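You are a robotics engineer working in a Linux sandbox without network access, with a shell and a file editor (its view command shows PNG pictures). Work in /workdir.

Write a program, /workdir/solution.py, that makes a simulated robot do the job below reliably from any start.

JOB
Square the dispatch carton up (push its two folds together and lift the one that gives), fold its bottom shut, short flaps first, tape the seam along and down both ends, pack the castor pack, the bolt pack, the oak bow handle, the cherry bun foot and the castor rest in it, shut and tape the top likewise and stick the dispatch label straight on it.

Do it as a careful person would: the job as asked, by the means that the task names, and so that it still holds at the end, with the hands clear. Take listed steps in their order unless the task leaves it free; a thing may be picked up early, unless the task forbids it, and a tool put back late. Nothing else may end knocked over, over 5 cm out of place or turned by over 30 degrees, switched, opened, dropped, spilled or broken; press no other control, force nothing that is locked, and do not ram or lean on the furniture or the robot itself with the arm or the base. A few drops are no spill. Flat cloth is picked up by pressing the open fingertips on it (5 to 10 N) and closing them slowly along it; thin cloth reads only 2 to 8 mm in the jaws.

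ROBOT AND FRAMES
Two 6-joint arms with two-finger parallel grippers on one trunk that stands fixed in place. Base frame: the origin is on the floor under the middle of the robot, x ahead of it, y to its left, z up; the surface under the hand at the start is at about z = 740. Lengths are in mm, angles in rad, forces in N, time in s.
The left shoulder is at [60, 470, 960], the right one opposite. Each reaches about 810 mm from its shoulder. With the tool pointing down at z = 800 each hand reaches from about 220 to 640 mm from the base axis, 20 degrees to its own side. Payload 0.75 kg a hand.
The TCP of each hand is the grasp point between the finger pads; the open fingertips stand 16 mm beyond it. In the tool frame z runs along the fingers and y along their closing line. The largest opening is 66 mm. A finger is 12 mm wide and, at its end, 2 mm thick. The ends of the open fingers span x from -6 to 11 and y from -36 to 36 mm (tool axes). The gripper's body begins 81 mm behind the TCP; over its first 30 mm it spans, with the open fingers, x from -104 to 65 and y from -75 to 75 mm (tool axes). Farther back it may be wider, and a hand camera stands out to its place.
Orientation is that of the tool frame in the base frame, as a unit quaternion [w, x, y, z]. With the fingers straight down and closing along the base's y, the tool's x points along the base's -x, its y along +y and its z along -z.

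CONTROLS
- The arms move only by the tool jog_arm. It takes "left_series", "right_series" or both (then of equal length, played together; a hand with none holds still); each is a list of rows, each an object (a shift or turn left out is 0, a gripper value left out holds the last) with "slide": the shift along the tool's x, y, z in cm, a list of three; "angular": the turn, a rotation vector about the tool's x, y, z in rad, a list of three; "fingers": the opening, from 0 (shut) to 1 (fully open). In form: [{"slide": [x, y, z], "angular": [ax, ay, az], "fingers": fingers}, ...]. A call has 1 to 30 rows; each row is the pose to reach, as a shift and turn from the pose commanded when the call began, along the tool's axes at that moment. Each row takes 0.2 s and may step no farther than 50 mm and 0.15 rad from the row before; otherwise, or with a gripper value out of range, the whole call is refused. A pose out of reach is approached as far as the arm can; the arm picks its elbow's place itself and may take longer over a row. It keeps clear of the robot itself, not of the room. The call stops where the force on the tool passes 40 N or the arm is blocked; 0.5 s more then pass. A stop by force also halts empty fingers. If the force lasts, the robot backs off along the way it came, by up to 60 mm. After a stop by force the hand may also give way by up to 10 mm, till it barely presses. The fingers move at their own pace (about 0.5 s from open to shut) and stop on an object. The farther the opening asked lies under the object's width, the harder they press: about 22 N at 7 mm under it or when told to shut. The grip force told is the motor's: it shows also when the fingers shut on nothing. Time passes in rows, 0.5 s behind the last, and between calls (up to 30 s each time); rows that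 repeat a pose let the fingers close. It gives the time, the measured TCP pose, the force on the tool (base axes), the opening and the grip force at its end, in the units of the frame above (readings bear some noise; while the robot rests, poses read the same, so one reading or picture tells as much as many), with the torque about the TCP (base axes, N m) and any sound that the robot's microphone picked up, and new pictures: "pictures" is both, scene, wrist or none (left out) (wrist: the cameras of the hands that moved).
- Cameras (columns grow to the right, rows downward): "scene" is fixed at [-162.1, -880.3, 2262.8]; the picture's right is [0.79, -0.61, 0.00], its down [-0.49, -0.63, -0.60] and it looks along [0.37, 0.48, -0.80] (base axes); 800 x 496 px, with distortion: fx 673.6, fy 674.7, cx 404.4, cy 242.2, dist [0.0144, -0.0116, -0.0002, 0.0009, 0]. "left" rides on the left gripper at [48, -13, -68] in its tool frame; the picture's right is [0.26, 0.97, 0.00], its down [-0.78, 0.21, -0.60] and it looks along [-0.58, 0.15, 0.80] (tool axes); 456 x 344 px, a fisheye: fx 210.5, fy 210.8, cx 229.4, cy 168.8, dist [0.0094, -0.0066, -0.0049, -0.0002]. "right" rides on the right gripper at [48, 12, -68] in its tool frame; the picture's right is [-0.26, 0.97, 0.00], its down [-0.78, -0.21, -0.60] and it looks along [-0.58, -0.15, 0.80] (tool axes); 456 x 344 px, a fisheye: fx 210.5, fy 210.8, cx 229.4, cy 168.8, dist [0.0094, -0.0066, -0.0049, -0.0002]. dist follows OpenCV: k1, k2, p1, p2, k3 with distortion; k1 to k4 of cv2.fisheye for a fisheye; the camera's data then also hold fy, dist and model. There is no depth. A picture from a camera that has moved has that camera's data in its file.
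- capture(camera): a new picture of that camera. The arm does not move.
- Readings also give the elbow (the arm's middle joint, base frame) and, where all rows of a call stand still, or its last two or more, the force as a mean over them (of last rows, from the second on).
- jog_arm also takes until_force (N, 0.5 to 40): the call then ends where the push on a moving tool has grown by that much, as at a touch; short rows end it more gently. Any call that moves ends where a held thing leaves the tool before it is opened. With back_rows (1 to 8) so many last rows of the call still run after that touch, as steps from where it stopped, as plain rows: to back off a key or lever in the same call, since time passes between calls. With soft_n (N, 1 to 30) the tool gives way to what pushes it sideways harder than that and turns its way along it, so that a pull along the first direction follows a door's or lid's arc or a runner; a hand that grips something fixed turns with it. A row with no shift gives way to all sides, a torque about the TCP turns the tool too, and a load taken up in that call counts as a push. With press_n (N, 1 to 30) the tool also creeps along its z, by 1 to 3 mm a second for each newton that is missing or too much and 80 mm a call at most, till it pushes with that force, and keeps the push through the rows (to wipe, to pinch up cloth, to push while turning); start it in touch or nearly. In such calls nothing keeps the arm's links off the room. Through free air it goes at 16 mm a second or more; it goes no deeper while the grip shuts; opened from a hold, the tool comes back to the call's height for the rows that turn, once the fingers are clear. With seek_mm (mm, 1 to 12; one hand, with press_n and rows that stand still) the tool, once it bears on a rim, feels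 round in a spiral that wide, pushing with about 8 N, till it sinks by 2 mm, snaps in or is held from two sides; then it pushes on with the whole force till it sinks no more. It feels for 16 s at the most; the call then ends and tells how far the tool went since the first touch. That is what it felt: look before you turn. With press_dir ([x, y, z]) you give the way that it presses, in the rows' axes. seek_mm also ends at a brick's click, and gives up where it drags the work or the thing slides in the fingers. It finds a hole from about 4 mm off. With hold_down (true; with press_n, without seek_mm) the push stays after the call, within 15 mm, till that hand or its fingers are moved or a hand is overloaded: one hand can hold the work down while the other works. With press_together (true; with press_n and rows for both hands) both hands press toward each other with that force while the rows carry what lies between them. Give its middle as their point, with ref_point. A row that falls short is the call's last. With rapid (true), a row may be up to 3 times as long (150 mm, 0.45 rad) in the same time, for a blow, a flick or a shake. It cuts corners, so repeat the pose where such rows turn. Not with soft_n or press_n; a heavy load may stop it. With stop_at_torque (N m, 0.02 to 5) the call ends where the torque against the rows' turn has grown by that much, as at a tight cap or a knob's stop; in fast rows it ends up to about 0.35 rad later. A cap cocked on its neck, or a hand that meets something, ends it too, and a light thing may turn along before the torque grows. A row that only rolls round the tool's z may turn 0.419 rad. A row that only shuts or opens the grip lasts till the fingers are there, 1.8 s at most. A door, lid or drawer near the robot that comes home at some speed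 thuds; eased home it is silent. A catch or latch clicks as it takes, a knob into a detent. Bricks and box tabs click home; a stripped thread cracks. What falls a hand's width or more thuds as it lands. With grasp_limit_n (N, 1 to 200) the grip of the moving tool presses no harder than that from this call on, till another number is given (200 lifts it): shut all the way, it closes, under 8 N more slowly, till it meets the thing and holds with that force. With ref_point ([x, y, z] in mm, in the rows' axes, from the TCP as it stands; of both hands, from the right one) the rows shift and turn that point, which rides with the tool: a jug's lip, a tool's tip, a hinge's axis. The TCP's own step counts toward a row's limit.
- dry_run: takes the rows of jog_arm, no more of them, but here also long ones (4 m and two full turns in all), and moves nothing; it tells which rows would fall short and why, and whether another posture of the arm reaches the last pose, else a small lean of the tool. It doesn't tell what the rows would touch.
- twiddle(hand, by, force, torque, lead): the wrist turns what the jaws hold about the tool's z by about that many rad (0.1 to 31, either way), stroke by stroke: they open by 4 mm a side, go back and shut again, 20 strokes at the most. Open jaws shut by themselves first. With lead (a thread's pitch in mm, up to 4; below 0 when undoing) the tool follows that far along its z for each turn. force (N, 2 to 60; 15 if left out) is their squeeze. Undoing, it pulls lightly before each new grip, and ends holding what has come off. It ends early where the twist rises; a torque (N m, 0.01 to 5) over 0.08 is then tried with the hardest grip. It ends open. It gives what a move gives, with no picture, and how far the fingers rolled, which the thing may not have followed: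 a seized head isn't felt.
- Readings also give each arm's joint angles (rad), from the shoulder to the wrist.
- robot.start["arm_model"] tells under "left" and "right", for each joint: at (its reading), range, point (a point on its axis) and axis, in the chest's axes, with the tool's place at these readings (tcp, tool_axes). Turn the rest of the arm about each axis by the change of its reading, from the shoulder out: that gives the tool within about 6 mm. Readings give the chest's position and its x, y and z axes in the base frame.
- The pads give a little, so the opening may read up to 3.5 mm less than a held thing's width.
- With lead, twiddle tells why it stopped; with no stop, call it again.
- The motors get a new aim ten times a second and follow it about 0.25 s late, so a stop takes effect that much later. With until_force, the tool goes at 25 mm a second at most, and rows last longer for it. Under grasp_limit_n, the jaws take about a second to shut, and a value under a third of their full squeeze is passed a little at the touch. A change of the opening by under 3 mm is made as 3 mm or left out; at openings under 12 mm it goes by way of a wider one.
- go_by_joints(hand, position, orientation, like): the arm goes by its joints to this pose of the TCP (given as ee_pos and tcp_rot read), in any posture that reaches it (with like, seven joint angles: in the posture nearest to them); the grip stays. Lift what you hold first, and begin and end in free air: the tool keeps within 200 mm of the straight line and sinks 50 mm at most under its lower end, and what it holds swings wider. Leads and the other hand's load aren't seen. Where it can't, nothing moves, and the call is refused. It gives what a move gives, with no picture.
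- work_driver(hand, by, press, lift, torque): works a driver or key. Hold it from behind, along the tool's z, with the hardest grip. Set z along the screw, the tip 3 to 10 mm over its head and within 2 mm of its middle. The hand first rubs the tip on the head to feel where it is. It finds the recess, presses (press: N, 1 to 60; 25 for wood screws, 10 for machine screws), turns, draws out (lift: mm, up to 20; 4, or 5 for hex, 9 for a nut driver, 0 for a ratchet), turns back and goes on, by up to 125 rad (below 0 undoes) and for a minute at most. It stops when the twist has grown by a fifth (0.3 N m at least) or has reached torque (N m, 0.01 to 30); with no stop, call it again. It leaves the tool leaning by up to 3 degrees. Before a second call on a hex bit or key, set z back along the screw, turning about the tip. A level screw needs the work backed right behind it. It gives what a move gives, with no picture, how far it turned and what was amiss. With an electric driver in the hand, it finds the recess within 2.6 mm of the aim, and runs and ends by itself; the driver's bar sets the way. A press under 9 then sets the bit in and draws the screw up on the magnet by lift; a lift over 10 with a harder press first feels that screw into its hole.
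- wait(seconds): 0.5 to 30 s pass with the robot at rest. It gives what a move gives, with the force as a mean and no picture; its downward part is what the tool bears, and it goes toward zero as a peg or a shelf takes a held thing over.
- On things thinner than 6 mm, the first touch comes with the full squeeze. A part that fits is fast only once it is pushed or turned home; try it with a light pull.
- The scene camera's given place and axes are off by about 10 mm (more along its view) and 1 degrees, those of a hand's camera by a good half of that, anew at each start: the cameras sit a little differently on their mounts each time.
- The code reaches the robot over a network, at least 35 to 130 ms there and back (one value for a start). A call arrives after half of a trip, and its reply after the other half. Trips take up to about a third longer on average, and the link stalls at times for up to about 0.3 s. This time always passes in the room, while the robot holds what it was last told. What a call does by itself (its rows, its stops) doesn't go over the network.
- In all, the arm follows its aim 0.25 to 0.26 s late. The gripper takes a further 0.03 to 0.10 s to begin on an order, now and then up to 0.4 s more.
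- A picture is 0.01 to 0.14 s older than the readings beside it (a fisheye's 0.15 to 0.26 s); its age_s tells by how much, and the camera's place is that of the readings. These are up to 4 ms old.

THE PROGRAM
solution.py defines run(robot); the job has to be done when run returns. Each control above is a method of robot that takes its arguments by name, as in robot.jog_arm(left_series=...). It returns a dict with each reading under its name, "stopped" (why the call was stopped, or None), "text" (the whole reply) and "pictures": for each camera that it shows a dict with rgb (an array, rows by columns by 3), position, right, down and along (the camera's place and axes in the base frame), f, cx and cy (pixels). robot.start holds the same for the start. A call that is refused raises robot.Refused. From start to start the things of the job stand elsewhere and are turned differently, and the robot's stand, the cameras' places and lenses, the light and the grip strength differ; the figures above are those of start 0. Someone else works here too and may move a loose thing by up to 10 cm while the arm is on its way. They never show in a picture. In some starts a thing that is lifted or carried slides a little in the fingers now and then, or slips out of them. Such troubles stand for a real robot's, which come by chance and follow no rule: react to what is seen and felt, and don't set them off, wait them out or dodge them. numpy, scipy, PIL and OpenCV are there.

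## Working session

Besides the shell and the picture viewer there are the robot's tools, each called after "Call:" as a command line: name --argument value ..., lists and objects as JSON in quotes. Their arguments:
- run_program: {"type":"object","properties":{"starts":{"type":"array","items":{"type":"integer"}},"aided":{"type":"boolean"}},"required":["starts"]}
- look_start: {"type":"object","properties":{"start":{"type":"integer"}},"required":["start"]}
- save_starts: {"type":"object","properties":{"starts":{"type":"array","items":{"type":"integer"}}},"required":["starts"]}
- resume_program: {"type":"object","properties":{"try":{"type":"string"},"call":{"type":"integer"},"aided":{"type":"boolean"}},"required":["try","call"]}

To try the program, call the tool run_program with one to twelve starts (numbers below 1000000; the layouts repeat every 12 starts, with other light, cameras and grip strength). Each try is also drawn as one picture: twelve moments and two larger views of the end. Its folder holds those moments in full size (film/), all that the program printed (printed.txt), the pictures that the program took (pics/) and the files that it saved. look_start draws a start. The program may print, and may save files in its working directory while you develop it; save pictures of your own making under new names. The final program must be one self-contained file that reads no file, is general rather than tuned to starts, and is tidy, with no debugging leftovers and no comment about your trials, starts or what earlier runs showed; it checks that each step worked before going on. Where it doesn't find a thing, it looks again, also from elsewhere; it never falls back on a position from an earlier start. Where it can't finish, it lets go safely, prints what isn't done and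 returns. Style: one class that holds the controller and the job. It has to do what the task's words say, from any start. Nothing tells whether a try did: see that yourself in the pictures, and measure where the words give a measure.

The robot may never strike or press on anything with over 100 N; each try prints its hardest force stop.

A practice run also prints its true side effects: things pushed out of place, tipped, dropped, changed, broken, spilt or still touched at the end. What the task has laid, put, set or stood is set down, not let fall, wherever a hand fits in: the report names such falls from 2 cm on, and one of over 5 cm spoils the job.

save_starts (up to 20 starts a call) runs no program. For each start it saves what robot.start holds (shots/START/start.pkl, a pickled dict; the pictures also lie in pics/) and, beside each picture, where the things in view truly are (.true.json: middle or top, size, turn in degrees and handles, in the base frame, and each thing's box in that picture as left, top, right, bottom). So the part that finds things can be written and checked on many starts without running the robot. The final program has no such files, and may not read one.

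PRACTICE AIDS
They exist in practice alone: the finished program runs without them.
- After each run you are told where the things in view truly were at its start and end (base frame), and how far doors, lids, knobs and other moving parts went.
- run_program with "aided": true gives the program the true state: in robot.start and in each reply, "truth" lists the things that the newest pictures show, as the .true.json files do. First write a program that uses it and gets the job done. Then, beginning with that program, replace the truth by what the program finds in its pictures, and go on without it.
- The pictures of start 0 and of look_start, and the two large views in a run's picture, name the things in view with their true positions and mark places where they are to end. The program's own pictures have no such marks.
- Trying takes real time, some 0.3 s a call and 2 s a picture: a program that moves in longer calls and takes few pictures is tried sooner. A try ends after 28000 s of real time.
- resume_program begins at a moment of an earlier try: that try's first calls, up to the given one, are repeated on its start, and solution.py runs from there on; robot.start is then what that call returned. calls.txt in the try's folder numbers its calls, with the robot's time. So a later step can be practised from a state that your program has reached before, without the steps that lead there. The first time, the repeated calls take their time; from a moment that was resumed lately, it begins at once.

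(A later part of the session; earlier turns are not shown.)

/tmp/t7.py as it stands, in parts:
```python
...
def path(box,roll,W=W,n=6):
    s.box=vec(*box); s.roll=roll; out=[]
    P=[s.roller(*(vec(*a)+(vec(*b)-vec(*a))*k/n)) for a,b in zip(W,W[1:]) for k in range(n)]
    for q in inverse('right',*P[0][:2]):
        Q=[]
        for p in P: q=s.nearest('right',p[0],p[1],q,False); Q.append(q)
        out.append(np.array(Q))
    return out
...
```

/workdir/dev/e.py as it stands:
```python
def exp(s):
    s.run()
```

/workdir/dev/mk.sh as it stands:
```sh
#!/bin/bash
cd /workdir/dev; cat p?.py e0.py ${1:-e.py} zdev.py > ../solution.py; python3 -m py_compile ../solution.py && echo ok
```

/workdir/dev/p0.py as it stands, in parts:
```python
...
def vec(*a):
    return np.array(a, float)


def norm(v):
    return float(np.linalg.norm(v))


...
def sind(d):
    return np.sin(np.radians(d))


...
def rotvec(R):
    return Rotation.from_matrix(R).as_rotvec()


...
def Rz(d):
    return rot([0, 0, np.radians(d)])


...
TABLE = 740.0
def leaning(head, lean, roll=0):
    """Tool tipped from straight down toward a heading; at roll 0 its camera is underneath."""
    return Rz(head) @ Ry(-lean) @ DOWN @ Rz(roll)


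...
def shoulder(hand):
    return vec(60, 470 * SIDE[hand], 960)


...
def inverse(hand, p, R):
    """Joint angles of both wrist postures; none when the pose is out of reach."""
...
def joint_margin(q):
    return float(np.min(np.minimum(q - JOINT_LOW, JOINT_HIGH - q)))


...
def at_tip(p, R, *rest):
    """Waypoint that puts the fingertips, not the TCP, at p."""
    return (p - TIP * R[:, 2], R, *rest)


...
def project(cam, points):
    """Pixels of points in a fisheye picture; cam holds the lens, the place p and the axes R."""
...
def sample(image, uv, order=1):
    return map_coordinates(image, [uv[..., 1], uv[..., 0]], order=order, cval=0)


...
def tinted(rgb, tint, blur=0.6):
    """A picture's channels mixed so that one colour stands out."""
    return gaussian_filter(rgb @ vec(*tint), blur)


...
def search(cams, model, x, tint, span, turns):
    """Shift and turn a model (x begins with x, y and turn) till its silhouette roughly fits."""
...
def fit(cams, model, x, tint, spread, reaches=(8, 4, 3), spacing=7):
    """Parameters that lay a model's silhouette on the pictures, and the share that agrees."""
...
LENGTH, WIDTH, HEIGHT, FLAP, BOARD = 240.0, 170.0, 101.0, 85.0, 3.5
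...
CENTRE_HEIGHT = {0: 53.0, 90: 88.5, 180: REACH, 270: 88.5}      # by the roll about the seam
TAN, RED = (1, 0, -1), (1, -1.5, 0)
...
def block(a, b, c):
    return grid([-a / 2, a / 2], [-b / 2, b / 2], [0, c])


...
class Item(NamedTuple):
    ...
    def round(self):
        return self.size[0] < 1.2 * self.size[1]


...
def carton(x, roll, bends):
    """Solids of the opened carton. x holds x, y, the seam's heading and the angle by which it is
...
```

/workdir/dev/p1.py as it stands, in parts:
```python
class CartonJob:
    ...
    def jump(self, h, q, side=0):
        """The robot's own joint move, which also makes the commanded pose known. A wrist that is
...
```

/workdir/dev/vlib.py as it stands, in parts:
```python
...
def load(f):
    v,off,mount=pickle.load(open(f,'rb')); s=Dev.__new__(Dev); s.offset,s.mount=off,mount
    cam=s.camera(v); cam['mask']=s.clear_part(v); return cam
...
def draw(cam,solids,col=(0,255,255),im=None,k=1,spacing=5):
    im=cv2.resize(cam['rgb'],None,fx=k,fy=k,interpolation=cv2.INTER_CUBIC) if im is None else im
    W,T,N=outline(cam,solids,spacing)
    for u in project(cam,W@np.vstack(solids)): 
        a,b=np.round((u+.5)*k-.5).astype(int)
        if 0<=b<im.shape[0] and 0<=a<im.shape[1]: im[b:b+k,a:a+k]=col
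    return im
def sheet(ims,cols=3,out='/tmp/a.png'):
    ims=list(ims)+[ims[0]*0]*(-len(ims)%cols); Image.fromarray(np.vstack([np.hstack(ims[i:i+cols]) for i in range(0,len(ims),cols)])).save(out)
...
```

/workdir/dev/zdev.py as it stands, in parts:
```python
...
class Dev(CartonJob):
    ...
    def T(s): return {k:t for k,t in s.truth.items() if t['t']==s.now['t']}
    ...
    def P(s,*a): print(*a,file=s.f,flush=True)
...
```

View /workdir/runs/074_start12/film.png

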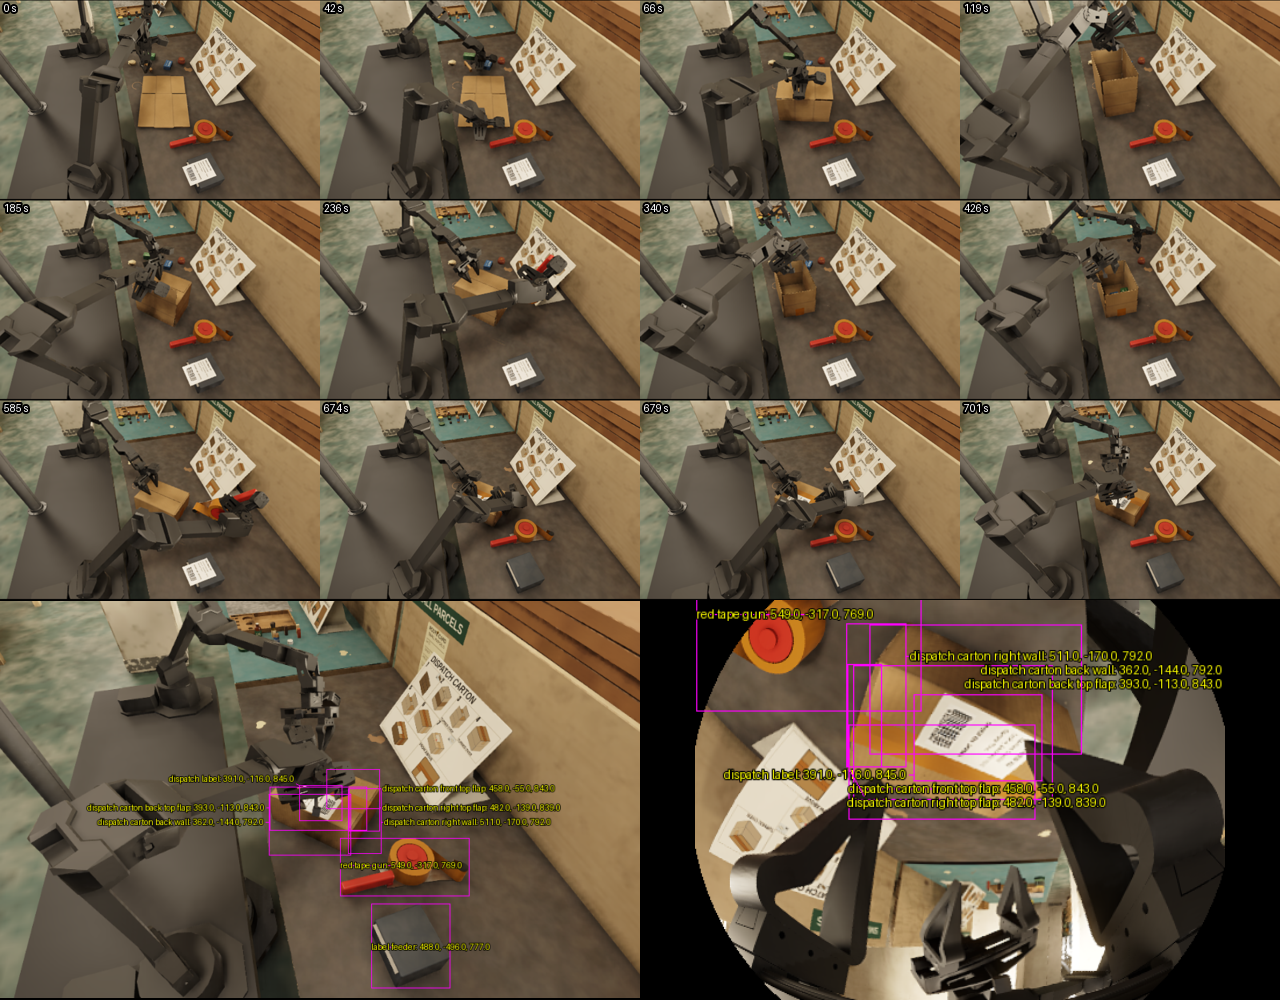

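```bash
cd /workdir; dev/lg runs/074_start14 | grep -B4 -A4 'not gripped'; dev/lg runs/074_start14 | sed -n '/^\[295\]/,/cannot reach/p' | grep -v measured | cut -c1-150; dev/lg runs/074_start16 | sed -n '/^\[332\]/,$p' | cut -c1-200| head -12
```

```text
 fit 199 [391.5 -10.9 91.6 0.5] q0.78 err [-2.5 -0.4 0.6]
 down [-3.4 -4.2 2 ]
204 bolt pack pc [0, -61, 24] y-1 t0 | pb [0, 7, 22] y0 t0
 grip 0.0 [-1.9 -0.2 -4 ]
 !! the oak bow handle was not gripped properly
 fit 215 [393.2 -11.2 91.7 1.9] q0.83 err [-2.8 0.3 0.7] [0.6 1 -0 ] [0.2 -1.2 0.1]
 item 221 oak bow [461.2 354.1 82.1] q0.70 err [-7.8 1.1] 1.1
 grip 14.8 [-1.1 1.2 -0.1]
 fit 226 [393.3 -12.3 91.8 -0.1] q0.80 err [-2.7 -0.8 0.8]
[295] fold_long_flaps t=580.8 C[486, -20, 792] y-45 t90 a=91.8 bat=51 ft=53 lt=89 rt=89 
 find tape gun [525.3 -347.1 -5.8] 0.9933333333333333
 near [-1.3 -0.2 0.3] 1.0
 near [-1 0.1 -0.3] 0.7862595419847328
 in hand [3.7 8.2 36.7 1.2] 0.98
 fit 309 [418.1 -78.5 135.6 1.2] q0.91 err [-6.3 3.1 0.6]
 astride 4
 in hand [5.1 4.8 37 0.1] 0.98
315 (-160, -56, -35) g36 tw-1.2 true [-153 -2 -55] model [-158 0 -57] F [-5.3 -5 -5.5]
 >> 316 heard: rip
316 (-135, -52, -35, (8, 1)) g36 tw5.0 true [-134 -4 -62] model [-126 -4 -50] F [-10.5 -3.7 -4.4]
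 >> 317 heard: snap, rip, rip
317 (-135, -6, -25, (7, 3)) g37 tw5.6 true [-135 -6 -11] model [-124 -6 -1] F [-8.5 -4.4 -4.9]
 in hand [5.1 5.4 37.3 5.4] 0.98
 >> 319 heard: rip, rip
319 (-65, 13, 20, (2, -14)) g38 tw1.3 true [-64 1 11] model [-63 2 11] F [-2.2 2 10.5]
 in hand [5.9 5.5 37.5 3 ] 1.00
 >> 323 heard: rip, rip
323 (20, 13, 23, (2, -14)) g38 tw2.3 true [25 1 11] model [26 -0 10] F [-2.2 2.4 6.9]
 in hand [5.7 5.6 37.6 3.4] 0.98
 >> 325 heard: rip, rip
325 (100, 13, 35, (2, -11)) g38 tw2.2 true [108 6 11] model [108 3 9] F [-2.5 2.7 2.8]
 in hand [5.7 5.4 37.8 3.3] 0.98
 !! lay_tape the right hand cannot reach [220 123 964]
[332] seal t=635.1 C[486, -16, 792] y-46 t90 bat=90 ft=90 lt=90 rt=90 
 find label [406.7 -525 5.3] 0.9814814814814815
 near [403.6 -524.6 4.9] 0.9868421052631579
 >> 338 right hand out of reach, approached as far as the arm can: row 4 (row 4: the arm would meet the robot's body; short by 7.0 mm and 0.0 rad)
 !! put_label_on a move ended early: the arm fell short
 fit 344 [417.6 -83.8 133.7 -0.9] q0.62 err [-6.9 -6.8 -0.3] [0 -0.8 0.7] [0.1 0.4 -0.5]
 fit 344 [417.8 -83.3 133.5 -0.9] q0.46 err [-6.7 -6.3 -0.5] [-0 -1.4 1 ] [0 0.3 -0.3]
 find label [407.3 -524.6 5.4] 0.9787234042553191
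 near [403.8 -524.1 5.1] 1.0
 >> 350 right hand out of reach, approached as far as the arm can: row 4 (row 4: the arm would meet the robot's body; short by 7.0 mm and 0.0 rad)
 !! put_label_on a move ended early: the arm fell short
 fit 356 [417.5 -84.6 134.2 -0.9] q0.74 err [-7 -7.6 0.2] [-0.1 -0.4 0.1] [1.2 1.6 -1 ]
```

```bash
cd /workdir; dev/lg runs/074_start14 | sed -n '/^\[446\]/,$p' | cut -c1-200 | head -24;  dev/lg runs/074_start12 | tail -16| cut -c1-200; python3 - <<'E'
import pickle,numpy as np
r=pickle.load(open('runs/074_start16/rec.pkl','rb'))
for i,x in enumerate(r):
    for l in x['text'].split('\n'):
        if 'out of reach' in l: print(i,l, x['right_ee_pos'],np.degrees(x['right_joint angles']).round(),x['right_elbow'])
E
```

```text
[446] seal t=831.4 C[495, -35, 792] y-44 t90 a=91.6 bat=90 ft=90 lt=90 rt=90 
 find label [674.4 -505.2 8.7] 1.0
 near [677.5 -504.8 8.6] 0.7671232876712328
455 shut l [135 23 86] F[-1 1 0] r [-436 161 -21] F[6 6 7] label (array([-467., 128., -21]), 52, 0)
 fit 458 [428.3 -95.6 136.6 0.7] q0.79 err [-4.7 0.4 0.6]
460 over l [89 43 94] F[-1 0 1] r [-13 43 101] F[2 4 0] label (array([14., 43., 75]), -1, 43)
462 lay l [90 43 93] F[0 -0 1] r [-39 42 11] F[3 5 4] label (array([-1., 42., 11]), 0, 0)
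465 pressed l [6 42 5] F[5 -1 14] r [-40 42 11] F[1 5 4] label (array([0., 43., 11]), 0, 0)
467 open l [6 44 5] F[5 -1 10] r [-40 42 9] F[1 3 2] label (array([-3., 43., 7]), 0, 0)
469 off l [6 44 5] F[4 -2 12] r [-99 42 66] F[1 1 -3] label (array([-3., 43., 3]), 0, 0)
 !! put_label_on the left hand cannot reach [421 -148 874]
 fit 475 [428.7 -94.9 137 2.2] q0.66 err [-5.3 1.1 1 ] [1.6 -0.7 -0 ] [-1.5 -0.2 0.4]
 MOVED 479 label [404.0, -127.0, 846.0] [398.0, -106.0, 849.0]
 fit 484 [424.8 -72.7 135.4 1.8] q0.68 err [-4.7 1.8 0.4] [0.5 0.3 0.2] [-1.7 -1.2 0.2]
[484] shift t=894.4 C[493, -15, 792] y-45 t90 a=91.6 bat=90 ft=90 lt=90 rt=90 
 find label [545 -435 -4] 0.0
 find label [694.6 -478.6 9.8] 0.35526315789473684
 find label [211 -405.6 -47 ] 0.28125
 find label [698.3 -481.4 9 ] 0.4444444444444444
 !! put_label_on the label was not found
 fit 498 [424.6 -72.8 135.2 1.7] q0.68 err [-4.9 1.7 0.2] [1.2 0.1 0.5] [-1.4 -0.5 0.3]
 find label [545 -430 -16] 0.0
 find label [694.1 -480.7 8.6] 0.3684210526315789
 find label [210.6 -403 -47.2] 0.3387096774193548
 find label [463.3 -495.9 5.3] 0.9661016949152542
 near [462 -495.1 5.2] 0.9861111111111112
344 shut l [132 24 86] F[-2 1 1] r [-294 296 -20] F[9 9 16] label (array([-322., 265., -21]), 49, 0)
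 fit 347 [419.1 -85.1 134.7 0.7] q0.71 err [-4.4 -2.6 -0.3]
 fit 347 [419.2 -85.1 134.7 0.7] q0.56 err [-4.3 -2.6 -0.3]
350 over l [92 42 92] F[0 1 1] r [-13 43 102] F[2 3 1] label (array([19., 47., 75]), -1, 42)
352 lay l [92 42 92] F[1 -0 1] r [-38 42 12] F[2 6 3] label (array([4., 47., 11]), 0, 1)
355 pressed l [5 42 5] F[6 0 13] r [-39 42 12] F[2 5 2] label (array([4., 47., 11]), 0, 0)
357 open l [5 42 5] F[5 -0 13] r [-40 41 10] F[2 2 0] label (array([2., 47., 7]), 0, 0)
359 off l [5 42 5] F[5 -1 14] r [-98 43 67] F[-1 1 -1] label (array([1., 47., 2]), 0, 0)
361 wiped l [-46 42 6] F[-0 0 -1] r [-99 43 69] F[1 -0 -2] label (array([1., 47., 1]), 0, 0)
364 wiped l [60 44 91] F[-0 1 -2] r [-100 42 71] F[-0 -1 -2] label (array([1., 47., 1]), 0, 0)
 fit 367 [421.1 -84.5 135.4 0.7] q0.65 err [-3.9 -0.5 0.4] [1.2 -0.4 0.2] [-1.2 -0.8 0.6]
 label [1.3 46.3 -844 ] 1.1247171513200556 1.0
[369] label t=700.5 C[488, -24, 792] y-45 t90 a=91.4 bat=90 ft=90 lt=90 rt=90 
real 1061 s, sim 700 s
337 right hand out of reach, approached as far as the arm can: row 4 (row 4: the arm would meet the robot's body; short by 7.0 mm and 0.0 rad) [313.9, -558.2, 837.5] [ -47.   19.    0.  169.  -42.  -69. -100.] [165.2, -581.9, 1225.1]
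349 right hand out of reach, approached as far as the arm can: row 4 (row 4: the arm would meet the robot's body; short by 7.0 mm and 0.0 rad) [313.3, -558.0, 837.2] [-48.  19.   0. 169. -44. -69. -99.] [162.0, -583.1, 1224.9]
361 right hand out of reach, approached as far as the arm can: row 4 (row 4: the arm would meet the robot's body; short by 7.0 mm and 0.0 rad) [313.2, -558.4, 836.8] [ -48.   19.    0.  169.  -43.  -69. -100.] [164.0, -584.0, 1224.1]
```

```bash
cd /workdir; ls runs/074_start12/views | tail -9 | tr '\n' ' '; ls runs/074_start20/views | tail -9| tr '\n' ' '; python3 - <<'E'
import sys; sys.path.insert(0,'/workdir/dev')
from vlib import *
ims=[]
B=np.array([[90,90],[90,90.]])
for r,n,x in (('074_start12','334_l',(420.2,-82.6,134.9,.8)),('074_start12','335_r',(420.2,-82.6,134.9,.8)),('074_start12','347_l',(419.1,-85.1,134.7,.7)),('074_start12','366_l',(421,-84.5,135.4,.7)),('074_start12','367_r',(421,-84.5,135.4,.7)),('074_start16','331_l',(418.8,-84.7,133.8,-.6))):
    c=load(f'/workdir/runs/{r}/views/{n}.pkl'); ims.append(draw(c,carton(vec(*x),0,B)))
sheet(ims)
E
```

```text
326_r.pkl 334_l.pkl 335_r.pkl 337_r.pkl 339_r.pkl 347_l.pkl 366_l.pkl 367_r.pkl 369_l.pkl 324_r.pkl 332_l.pkl 333_r.pkl 335_r.pkl 337_r.pkl 345_l.pkl 363_l.pkl 364_r.pkl 366_l.pkl 
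```

View /tmp/a.png

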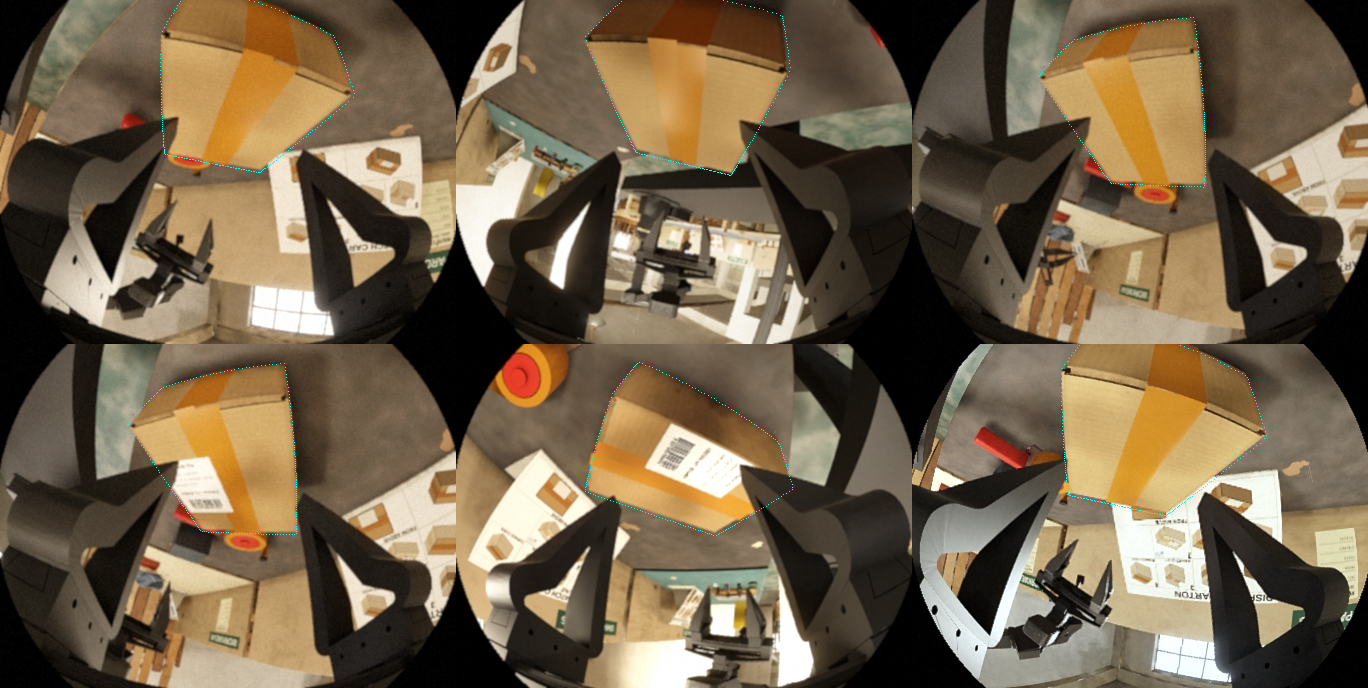

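```bash
cd /workdir; cat > /tmp/t.py <<'E'
import sys; sys.path.insert(0,'/workdir/dev')
from vlib import *
def model(x):
    L,W,H=x[4:7]; sh=Rz(x[2])@(np.eye(3)+sind(x[3])*np.outer(X,Y))
    return [block(L,W,H)@sh.T+vec(x[0],x[1],TABLE)]
for r in (12,14,16,20):
    fs=sorted(glob.glob(f'/workdir/runs/074_start{r}/views/*.pkl')); cs=[load(f) for f in fs]
    cs=[c for c in cs if c['n']>320 and 'carton' in c['truth'] and c['truth'].get('back top flap',{}).get('now',0)>89]
    c0=cs[-1]['truth']['carton']['centre']; cs=[c for c in cs if norm(vec(*c['truth']['carton']['centre'])-c0)<3 and norm(c['p'][:2]-(420,-80))<300]
    x=np.r_[search(cs,model,vec(420,-83,135,0,247,177,105),TAN,20,(-2,0,2))]
    x,q=fit(cs,model,x,TAN,vec(30,30,10,3,10,10,10),(8,4,3,3))
    print(r,len(cs),x,q, [round(fit([c],model,x,TAN,vec(30,30,10,.1,.01,.01,.01))[1],2) for c in cs],[round(fit([c],lambda x:carton(x,0,np.full((2,2),90.)),x[:4],TAN,vec(30,30,10,.1))[1],2) for c in cs])
print(np.ptp(np.vstack(carton(vec(0,0,0,0),0,np.full((2,2),90.))),axis=0),np.vstack(carton(vec(0,0,0,0),0,np.full((2,2),90.))).min(0))
E
python3 /tmp/t.py | sed 's/np.float64//g'
```

```text
12 6 [420.9 -84.2 135.6   0.6 245.5 176.2 100.6] 0.7766272189349113 [(0.83), (0.79), (0.75), (0.72), (0.88), (0.94)] [(0.55), (0.68), (0.72), (0.7), (0.56), (0.82)]
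14 4 [425.  -73.2 135.6   1.8 245.7 178.4  99.8] 0.8294243070362474 [(0.76), (0.89), (0.78), (0.9)] [(0.75), (0.65), (0.75), (0.68)]
16 6 [418.  -83.9 134.3  -0.5 245.2 175.  100.9] 0.8037383177570093 [(0.83), (0.84), (0.83), (0.79), (0.87), (0.8)] [(0.62), (0.41), (0.76), (0.45), (0.81), (0.48)]
20 6 [418.3 -87.2 135.   -0.3 245.  175.  102.4] 0.7196531791907514 [(0.87), (0.75), (0.79), (0.73), (0.82), (0.93)] [(0.62), (0.75), (0.76), (0.72), (0.71), (0.86)]
[247.  177.  105.5] [-123.5  -88.5  740.2]
```

```bash
cd /workdir; cat > /tmp/t.py <<'E'
import sys; sys.path.insert(0,'/workdir/dev')
from vlib import *
np.set_printoptions(precision=0)
ims=[]
for r,n,x,roll in ((20,152,(424,-88.6,133.9),180),(16,147,(422,-80.6,134),180),(14,395,(428.2,-89.9,136.7),0),(12,335,(420.2,-82.6,134.9),0)):
    cams=[load(f'/workdir/runs/074_start{r}/views/{n-1}_l.pkl'),load(f'/workdir/runs/074_start{r}/views/{n}_r.pkl')]
    S,top,end=Rz(x[2]),vec(*x[:2],TABLE+CENTRE_HEIGHT[roll]+51),123.5
    spots=[(a,0,BOARD) for a in range(-105,106,15)]+[(s*end,0,u) for s in(-1,1) for u in(-14,-24,-34)]; spots=vec(*spots)
    for name,off in (('tape',(-45,-8,8,45)),('bare',(-70,-50,-36,45))):
      rows=top+(spots[:,None]+np.outer(off,Y))@S.T
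      for cam in cams:
        uv=project(cam,rows); red,blue=(sample(tinted(cam['rgb'],t),uv) for t in(X,Z)); col=(red-blue)/(red+blue+1); eye=S.T@(cam['p']-top)
        seen=(sample(cam['mask'],uv,0)>0).all(1)&((spots[:,2]>0)|(spots[:,0]*eye[0]>0))
        print(r,name,cam['hand'][0],(100*seen*(col[:,1:3].min(1)-col[:,::3].min(1))).astype(int),(100*seen*(red[:,1:3].min(1)/(1+red[:,::3].max(1))-1)).astype(int)[:15])
    ims+=[c['rgb'] for c in cams]
sheet(ims[:6])
E
python3 /tmp/t.py | sed 's/  */ /g'
```

```text
20 tape l [26 27 25 22 19 14 10 4 -1 -5 -7 -7 -2 4 12 0 0 0 35 34 34] [11 -7 -4 -1 0 0 0 0 3 2 3 2 1 0 -2]
20 tape r [19 17 17 14 9 7 6 8 14 21 27 31 34 36 32 39 36 34 0 0 0] [-9 -3 0 0 0 0 0 3 3 2 -1 -1 -4 -4 8]
20 bare l [2 7 6 6 6 5 6 5 3 2 1 0 0 3 4 0 0 0 3 2 4] [-11 -13 -10 -10 -8 -9 -8 -7 -4 -3 -2 0 0 -6 -8]
20 bare r [6 6 5 6 5 5 4 3 1 0 1 2 2 1 1 6 5 6 0 0 0] [-17 -10 -10 -9 -10 -9 -8 -5 -3 -3 -4 -5 -8 -9 -62]
16 tape l [33 38 37 37 35 34 29 22 14 9 6 7 10 17 23 0 0 0 39 37 39] [-10 -4 -2 -1 0 -1 0 0 2 0 1 0 -1 -4 -5]
16 tape r [18 16 16 13 11 6 6 8 15 22 28 30 32 33 34 22 15 13 0 0 0] [-2 2 3 2 1 2 2 4 2 2 0 -1 -3 -2 7]
16 bare l [1 7 7 6 4 5 5 4 2 2 0 0 0 5 5 0 0 0 7 6 5] [ -2 -16 -13 -10 -10 -12 -10 -8 -5 -5 0 0 0 -10 -10]
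16 bare r [7 5 5 4 5 5 4 2 1 0 2 2 3 0 1 8 4 1 0 0 0] [-20 -12 -10 -10 -12 -11 -9 -4 -4 -4 -4 -6 -8 -10 -77]
14 tape l [26 36 37 38 40 40 41 43 42 40 39 36 34 32 34 0 0 0 33 31 32] [-24 0 0 -1 -3 -3 -3 -4 -4 -5 -4 -1 0 1 -1]
14 tape r [10 12 12 10 8 8 9 13 18 24 29 31 32 32 38 30 29 0 0 0 0] [ 5 3 1 0 -1 -1 -2 -3 -2 -1 0 0 2 0 0]
14 bare l [-1 -1 0 0 0 0 0 0 0 0 0 2 4 2 1 0 0 0 1 0 2] [-36 0 0 0 0 0 -1 0 0 0 -3 -5 -8 -8 -7]
14 bare r [ 0 0 -1 0 0 0 0 0 0 0 1 2 2 3 3 -4 -2 0 0 0 0] [ 0 0 0 1 1 0 1 0 -2 -3 -5 -7 -7 -7 -16]
12 tape l [27 34 36 34 36 35 34 31 26 21 19 20 22 26 29 0 0 0 34 35 34] [-11 -3 -3 0 0 -2 -3 0 -3 0 -1 1 0 0 -1]
12 tape r [13 12 8 7 5 6 9 13 20 26 28 28 29 35 28 26 24 25 0 0 0] [ 0 1 1 0 0 0 0 0 -1 -1 0 0 0 0 4]
12 bare l [0 3 2 0 0 0 0 0 0 1 2 2 2 2 0 0 0 0 2 0 2] [-33 -9 -7 -1 -1 -1 1 0 -1 -2 -6 -6 -6 -8 -5]
12 bare r [ 5 2 0 0 0 0 0 0 0 1 1 1 1 0 -10 0 0 1 0 0 0] [-16 -8 -1 0 0 1 0 0 -2 -4 -5 -5 -5 -2 32]
```

```bash
cd /workdir; cp dev/e.py dev/e_run.py; cat > dev/e_dry.py <<'E'
def exp(s):
    h='right'
    for roll in (90,-90):
        p,R=at_tip(vec(420,-520,950),leaning(0,62,roll)); 
        for q in inverse(h,p,R):
            if joint_margin(q)<0: continue
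            s.jump(h,q); p0,R0=s.sent[h]; s.P('roll',roll,np.degrees(q))
            for lean in (62,50):
                o=[]
                for y in range(-600,-399,25):
                    Rr=leaning(0,lean,roll); xs=list(range(400,259,-5))
                    rows=[{'slide':(R0.T@(at_tip(vec(x,y,822),Rr)[0]-p0)/10).tolist(),'angular':rotvec(R0.T@Rr).tolist()} for x in xs]
                    t=s.robot.dry_run(right_series=rows)['text'] if not s.mock else ''
                    import re
                    m=re.search(r'row (\d+)[^:]*: ([^;]*)',t)
                    if y==-600 and lean==62: s.P(t[:400])
                    if m:
                        x=xs[int(m[1])-1]; w=at_tip(vec(x,y,822),Rr)[0]-200*Rr[:,2]-shoulder(h); o.append(f"{y}:{x} r{norm(w[:2]):.0f} {m[2][-9:]}")
                    else: o.append(f'{y}:-')
                s.P(lean,*o)
E
sh dev/mk.sh e_dry.py; python3 dev/mock.py 0
```

```text
ok
real 0 s, sim 8 s
```

Call:
run_program --starts '[0]' --aided true

```text
start 0: the program ran to its end; ended at 27 s after 76 calls; force stops 0; side effects: none; picture: runs/075_start0/film.png
truly, at the start (base frame, mm): castor pack middle [459.0, 400.0, 757.0], turned 156.0 degrees; bolt pack middle [565.0, 266.0, 755.0], turned -123.0 degrees; oak bow handle middle [423.0, 285.0, 755.0], turned 104.0 degrees; cherry bun foot middle [670.0, 282.0, 759.0], turned -176.0 degrees; castor rest middle [324.0, 363.0, 749.0], turned -139.0 degrees; dispatch label middle [462.0, -498.0, 815.0], turned -86.0 degrees; dispatch carton back bottom flap middle [336.0, -82.0, 752.0], turned to 0.0 degrees (shut 90.0, open 0.0); dispatch carton right bottom flap middle [331.0, -116.0, 745.0], turned to -0.0 degrees (shut 90.0, open 0.0); dispatch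 carton back wall middle [427.0, -107.0, 752.0], turned to 178.0 degrees (shut 90.0, open 0.0); dispatch carton front bottom flap middle [382.0, 82.0, 742.0], turned to 0.0 degrees (shut 90.0, open 0.0); dispatch carton left bottom flap middle [395.0, 115.0, 749.0], turned to 0.0 degrees (shut 90.0, open 0.0); dispatch carton right wall middle [417.0, -141.0, 745.0], turned to 2.0 degrees (shut 90.0, open 0.0); dispatch carton left wall middle [481.0, 91.0, 749.0], turned to 2.0 degrees (shut 90.0, open 0.0); dispatch carton back top flap middle [517.0, -132.0, 752.0], turned to 0.0 degrees (shut 90.0, open 0.0); dispatch carton right top flap middle [504.0, -165.0, 745.0], turned to -0.0 degrees (shut 90.0, open 0.0); dispatch carton front top flap middle [562.0, 32.0, 742.0], turned to 0.0 degrees (shut 90.0, open 0.0)
truly, at the end (base frame, mm): castor pack middle [459.0, 400.0, 757.0], turned 156.0 degrees; dispatch carton inside top [429.0, 69.0, 828.0], turned -105.0 degrees; bolt pack middle [565.0, 266.0, 755.0], turned -123.0 degrees; oak bow handle middle [423.0, 285.0, 755.0], turned 104.0 degrees; cherry bun foot middle [670.0, 282.0, 759.0], turned -176.0 degrees; castor rest middle [324.0, 363.0, 749.0], turned -139.0 degrees; dispatch label middle [462.0, -498.0, 815.0], turned -86.0 degrees; label feeder middle [488.0, -496.0, 777.0], turned -86.0 degrees; dispatch carton left bottom flap middle [395.0, 115.0, 749.0], turned to 0.0 degrees (shut 90.0, open 0.0); dispatch carton front bottom flap middle [382.0, 82.0, 742.0], turned to 0.0 degrees (shut 90.0, open 0.0); red tape gun middle [545.0, -319.0, 769.0], turned 0.0 degrees; dispatch carton left wall middle [481.0, 91.0, 749.0], turned to 2.0 degrees (shut 90.0, open 0.0); dispatch carton left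 top flap middle [568.0, 67.0, 749.0], turned to 0.0 degrees (shut 90.0, open 0.0); dispatch carton front top flap middle [562.0, 32.0, 742.0], turned to 0.0 degrees (shut 90.0, open 0.0); dispatch carton back bottom flap middle [336.0, -82.0, 752.0], turned to 0.0 degrees (shut 90.0, open 0.0); dispatch carton right top flap middle [504.0, -165.0, 745.0], turned to -0.0 degrees (shut 90.0, open 0.0)
truly, parts that move: dispatch carton back bottom flap turns from 90 (shut) to 0 (open) degrees: 0 at the start, 0 to 0 on the way, 0 at the end; dispatch carton right bottom flap turns from 90 (shut) to 0 (open) degrees: -0 at the start, -0 to -0 on the way, -0 at the end; dispatch carton back wall turns from 90 (shut) to 0 (open) degrees: 178 at the start, 178 to 178 on the way, 178 at the end; dispatch carton front bottom flap turns from 90 (shut) to 0 (open) degrees: 0 at the start, 0 to 0 on the way, 0 at the end; dispatch carton left bottom flap turns from 90 (shut) to 0 (open) degrees: 0 at the start, 0 to 0 on the way, 0 at the end; dispatch carton right wall turns from 90 (shut) to 0 (open) degrees: 2 at the start, 2 to 2 on the way, 2 at the end; dispatch carton left wall turns from 90 (shut) to 0 (open) degrees: 2 at the start, 2 to 2 on the way, 2 at the end; dispatch carton back top flap turns from 90 (shut) to 0 (open) degrees: 0 at the start, 0 to 0 on the way, 0 at the end
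```

```bash
cd /workdir; cut -c1-420 runs/075_start0/log.txt
```

```text
roll 90 [-16.5 -17.9 153.  137.   21.5 -57. ]
right hand would fall short: row 19, 20, 21, 22, 23, 24, 25, 26, 27, 28, 29 (row 19: the arm would meet the robot's body; short by 3.0 mm and 0.0 rad; no clear posture reaches the last pose from here)
62 -600:310 r143 ot's body -575:310 r121 ot's body -550:330 r113 ot's body -525:345 r109 ot's body -500:350 r104 ot's body -475:400 r149 shoulder) -450:400 r151 shoulder) -425:400 r156 shoulder) -400:400 r165 shoulder)
50 -600:305 r152 ot's body -575:305 r132 ot's body -550:305 r113 ot's body -525:305 r97 ot's body -500:305 r85 ot's body -475:305 r80 ot's body -450:400 r176 shoulder) -425:400 r180 shoulder) -400:400 r188 shoulder)
roll 90 [-16.5 -17.9 153.  -43.  -21.5 123. ]
right hand would fall short: row 19, 20, 21, 22, 23, 24, 25, 26, 27, 28, 29 (row 19: the arm would meet the robot's body; short by 3.0 mm and 0.0 rad; no clear posture reaches the last pose from here)
62 -600:310 r143 ot's body -575:310 r121 ot's body -550:335 r116 ot's body -525:345 r109 ot's body -500:350 r104 ot's body -475:350 r99 ot's body -450:345 r96 ot's body -425:340 r100 ot's body -400:335 r110 ot's body
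50 -600:305 r152 ot's body -575:305 r132 ot's body -550:305 r113 ot's body -525:305 r97 ot's body -500:305 r85 ot's body -475:305 r80 ot's body -450:305 r82 ot's body -425:305 r91 ot's body -400:305 r106 ot's body
roll -90 [-16.5 -17.9 153.  137.   21.5 123. ]
right hand would fall short: row 19, 20, 21, 22, 23, 24, 25, 26, 27, 28, 29 (row 19: the arm would meet the robot's body; short by 4.0 mm and 0.0 rad; no clear posture reaches the last pose from here)
62 -600:310 r143 ot's body -575:310 r121 ot's body -550:330 r113 ot's body -525:345 r109 ot's body -500:350 r104 ot's body -475:400 r149 shoulder) -450:400 r151 shoulder) -425:400 r156 shoulder) -400:400 r165 shoulder)
50 -600:305 r152 ot's body -575:305 r132 ot's body -550:305 r113 ot's body -525:305 r97 ot's body -500:305 r85 ot's body -475:305 r80 ot's body -450:400 r176 shoulder) -425:400 r180 shoulder) -400:400 r188 shoulder)
roll -90 [-16.5 -17.9 153.  -43.  -21.5 -57. ]
right hand would fall short: row 19, 20, 21, 22, 23, 24, 25, 26, 27, 28, 29 (row 19: the arm would meet the robot's body; short by 4.0 mm and 0.0 rad; no clear posture reaches the last pose from here)
62 -600:310 r143 ot's body -575:310 r121 ot's body -550:335 r116 ot's body -525:345 r109 ot's body -500:350 r104 ot's body -475:350 r99 ot's body -450:345 r96 ot's body -425:340 r100 ot's body -400:335 r110 ot's body
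50 -600:305 r152 ot's body -575:305 r132 ot's body -550:305 r113 ot's body -525:305 r97 ot's body -500:305 r85 ot's body -475:305 r80 ot's body -450:305 r82 ot's body -425:305 r91 ot's body -400:305 r106 ot's body
real 60 s, sim 24 s
```

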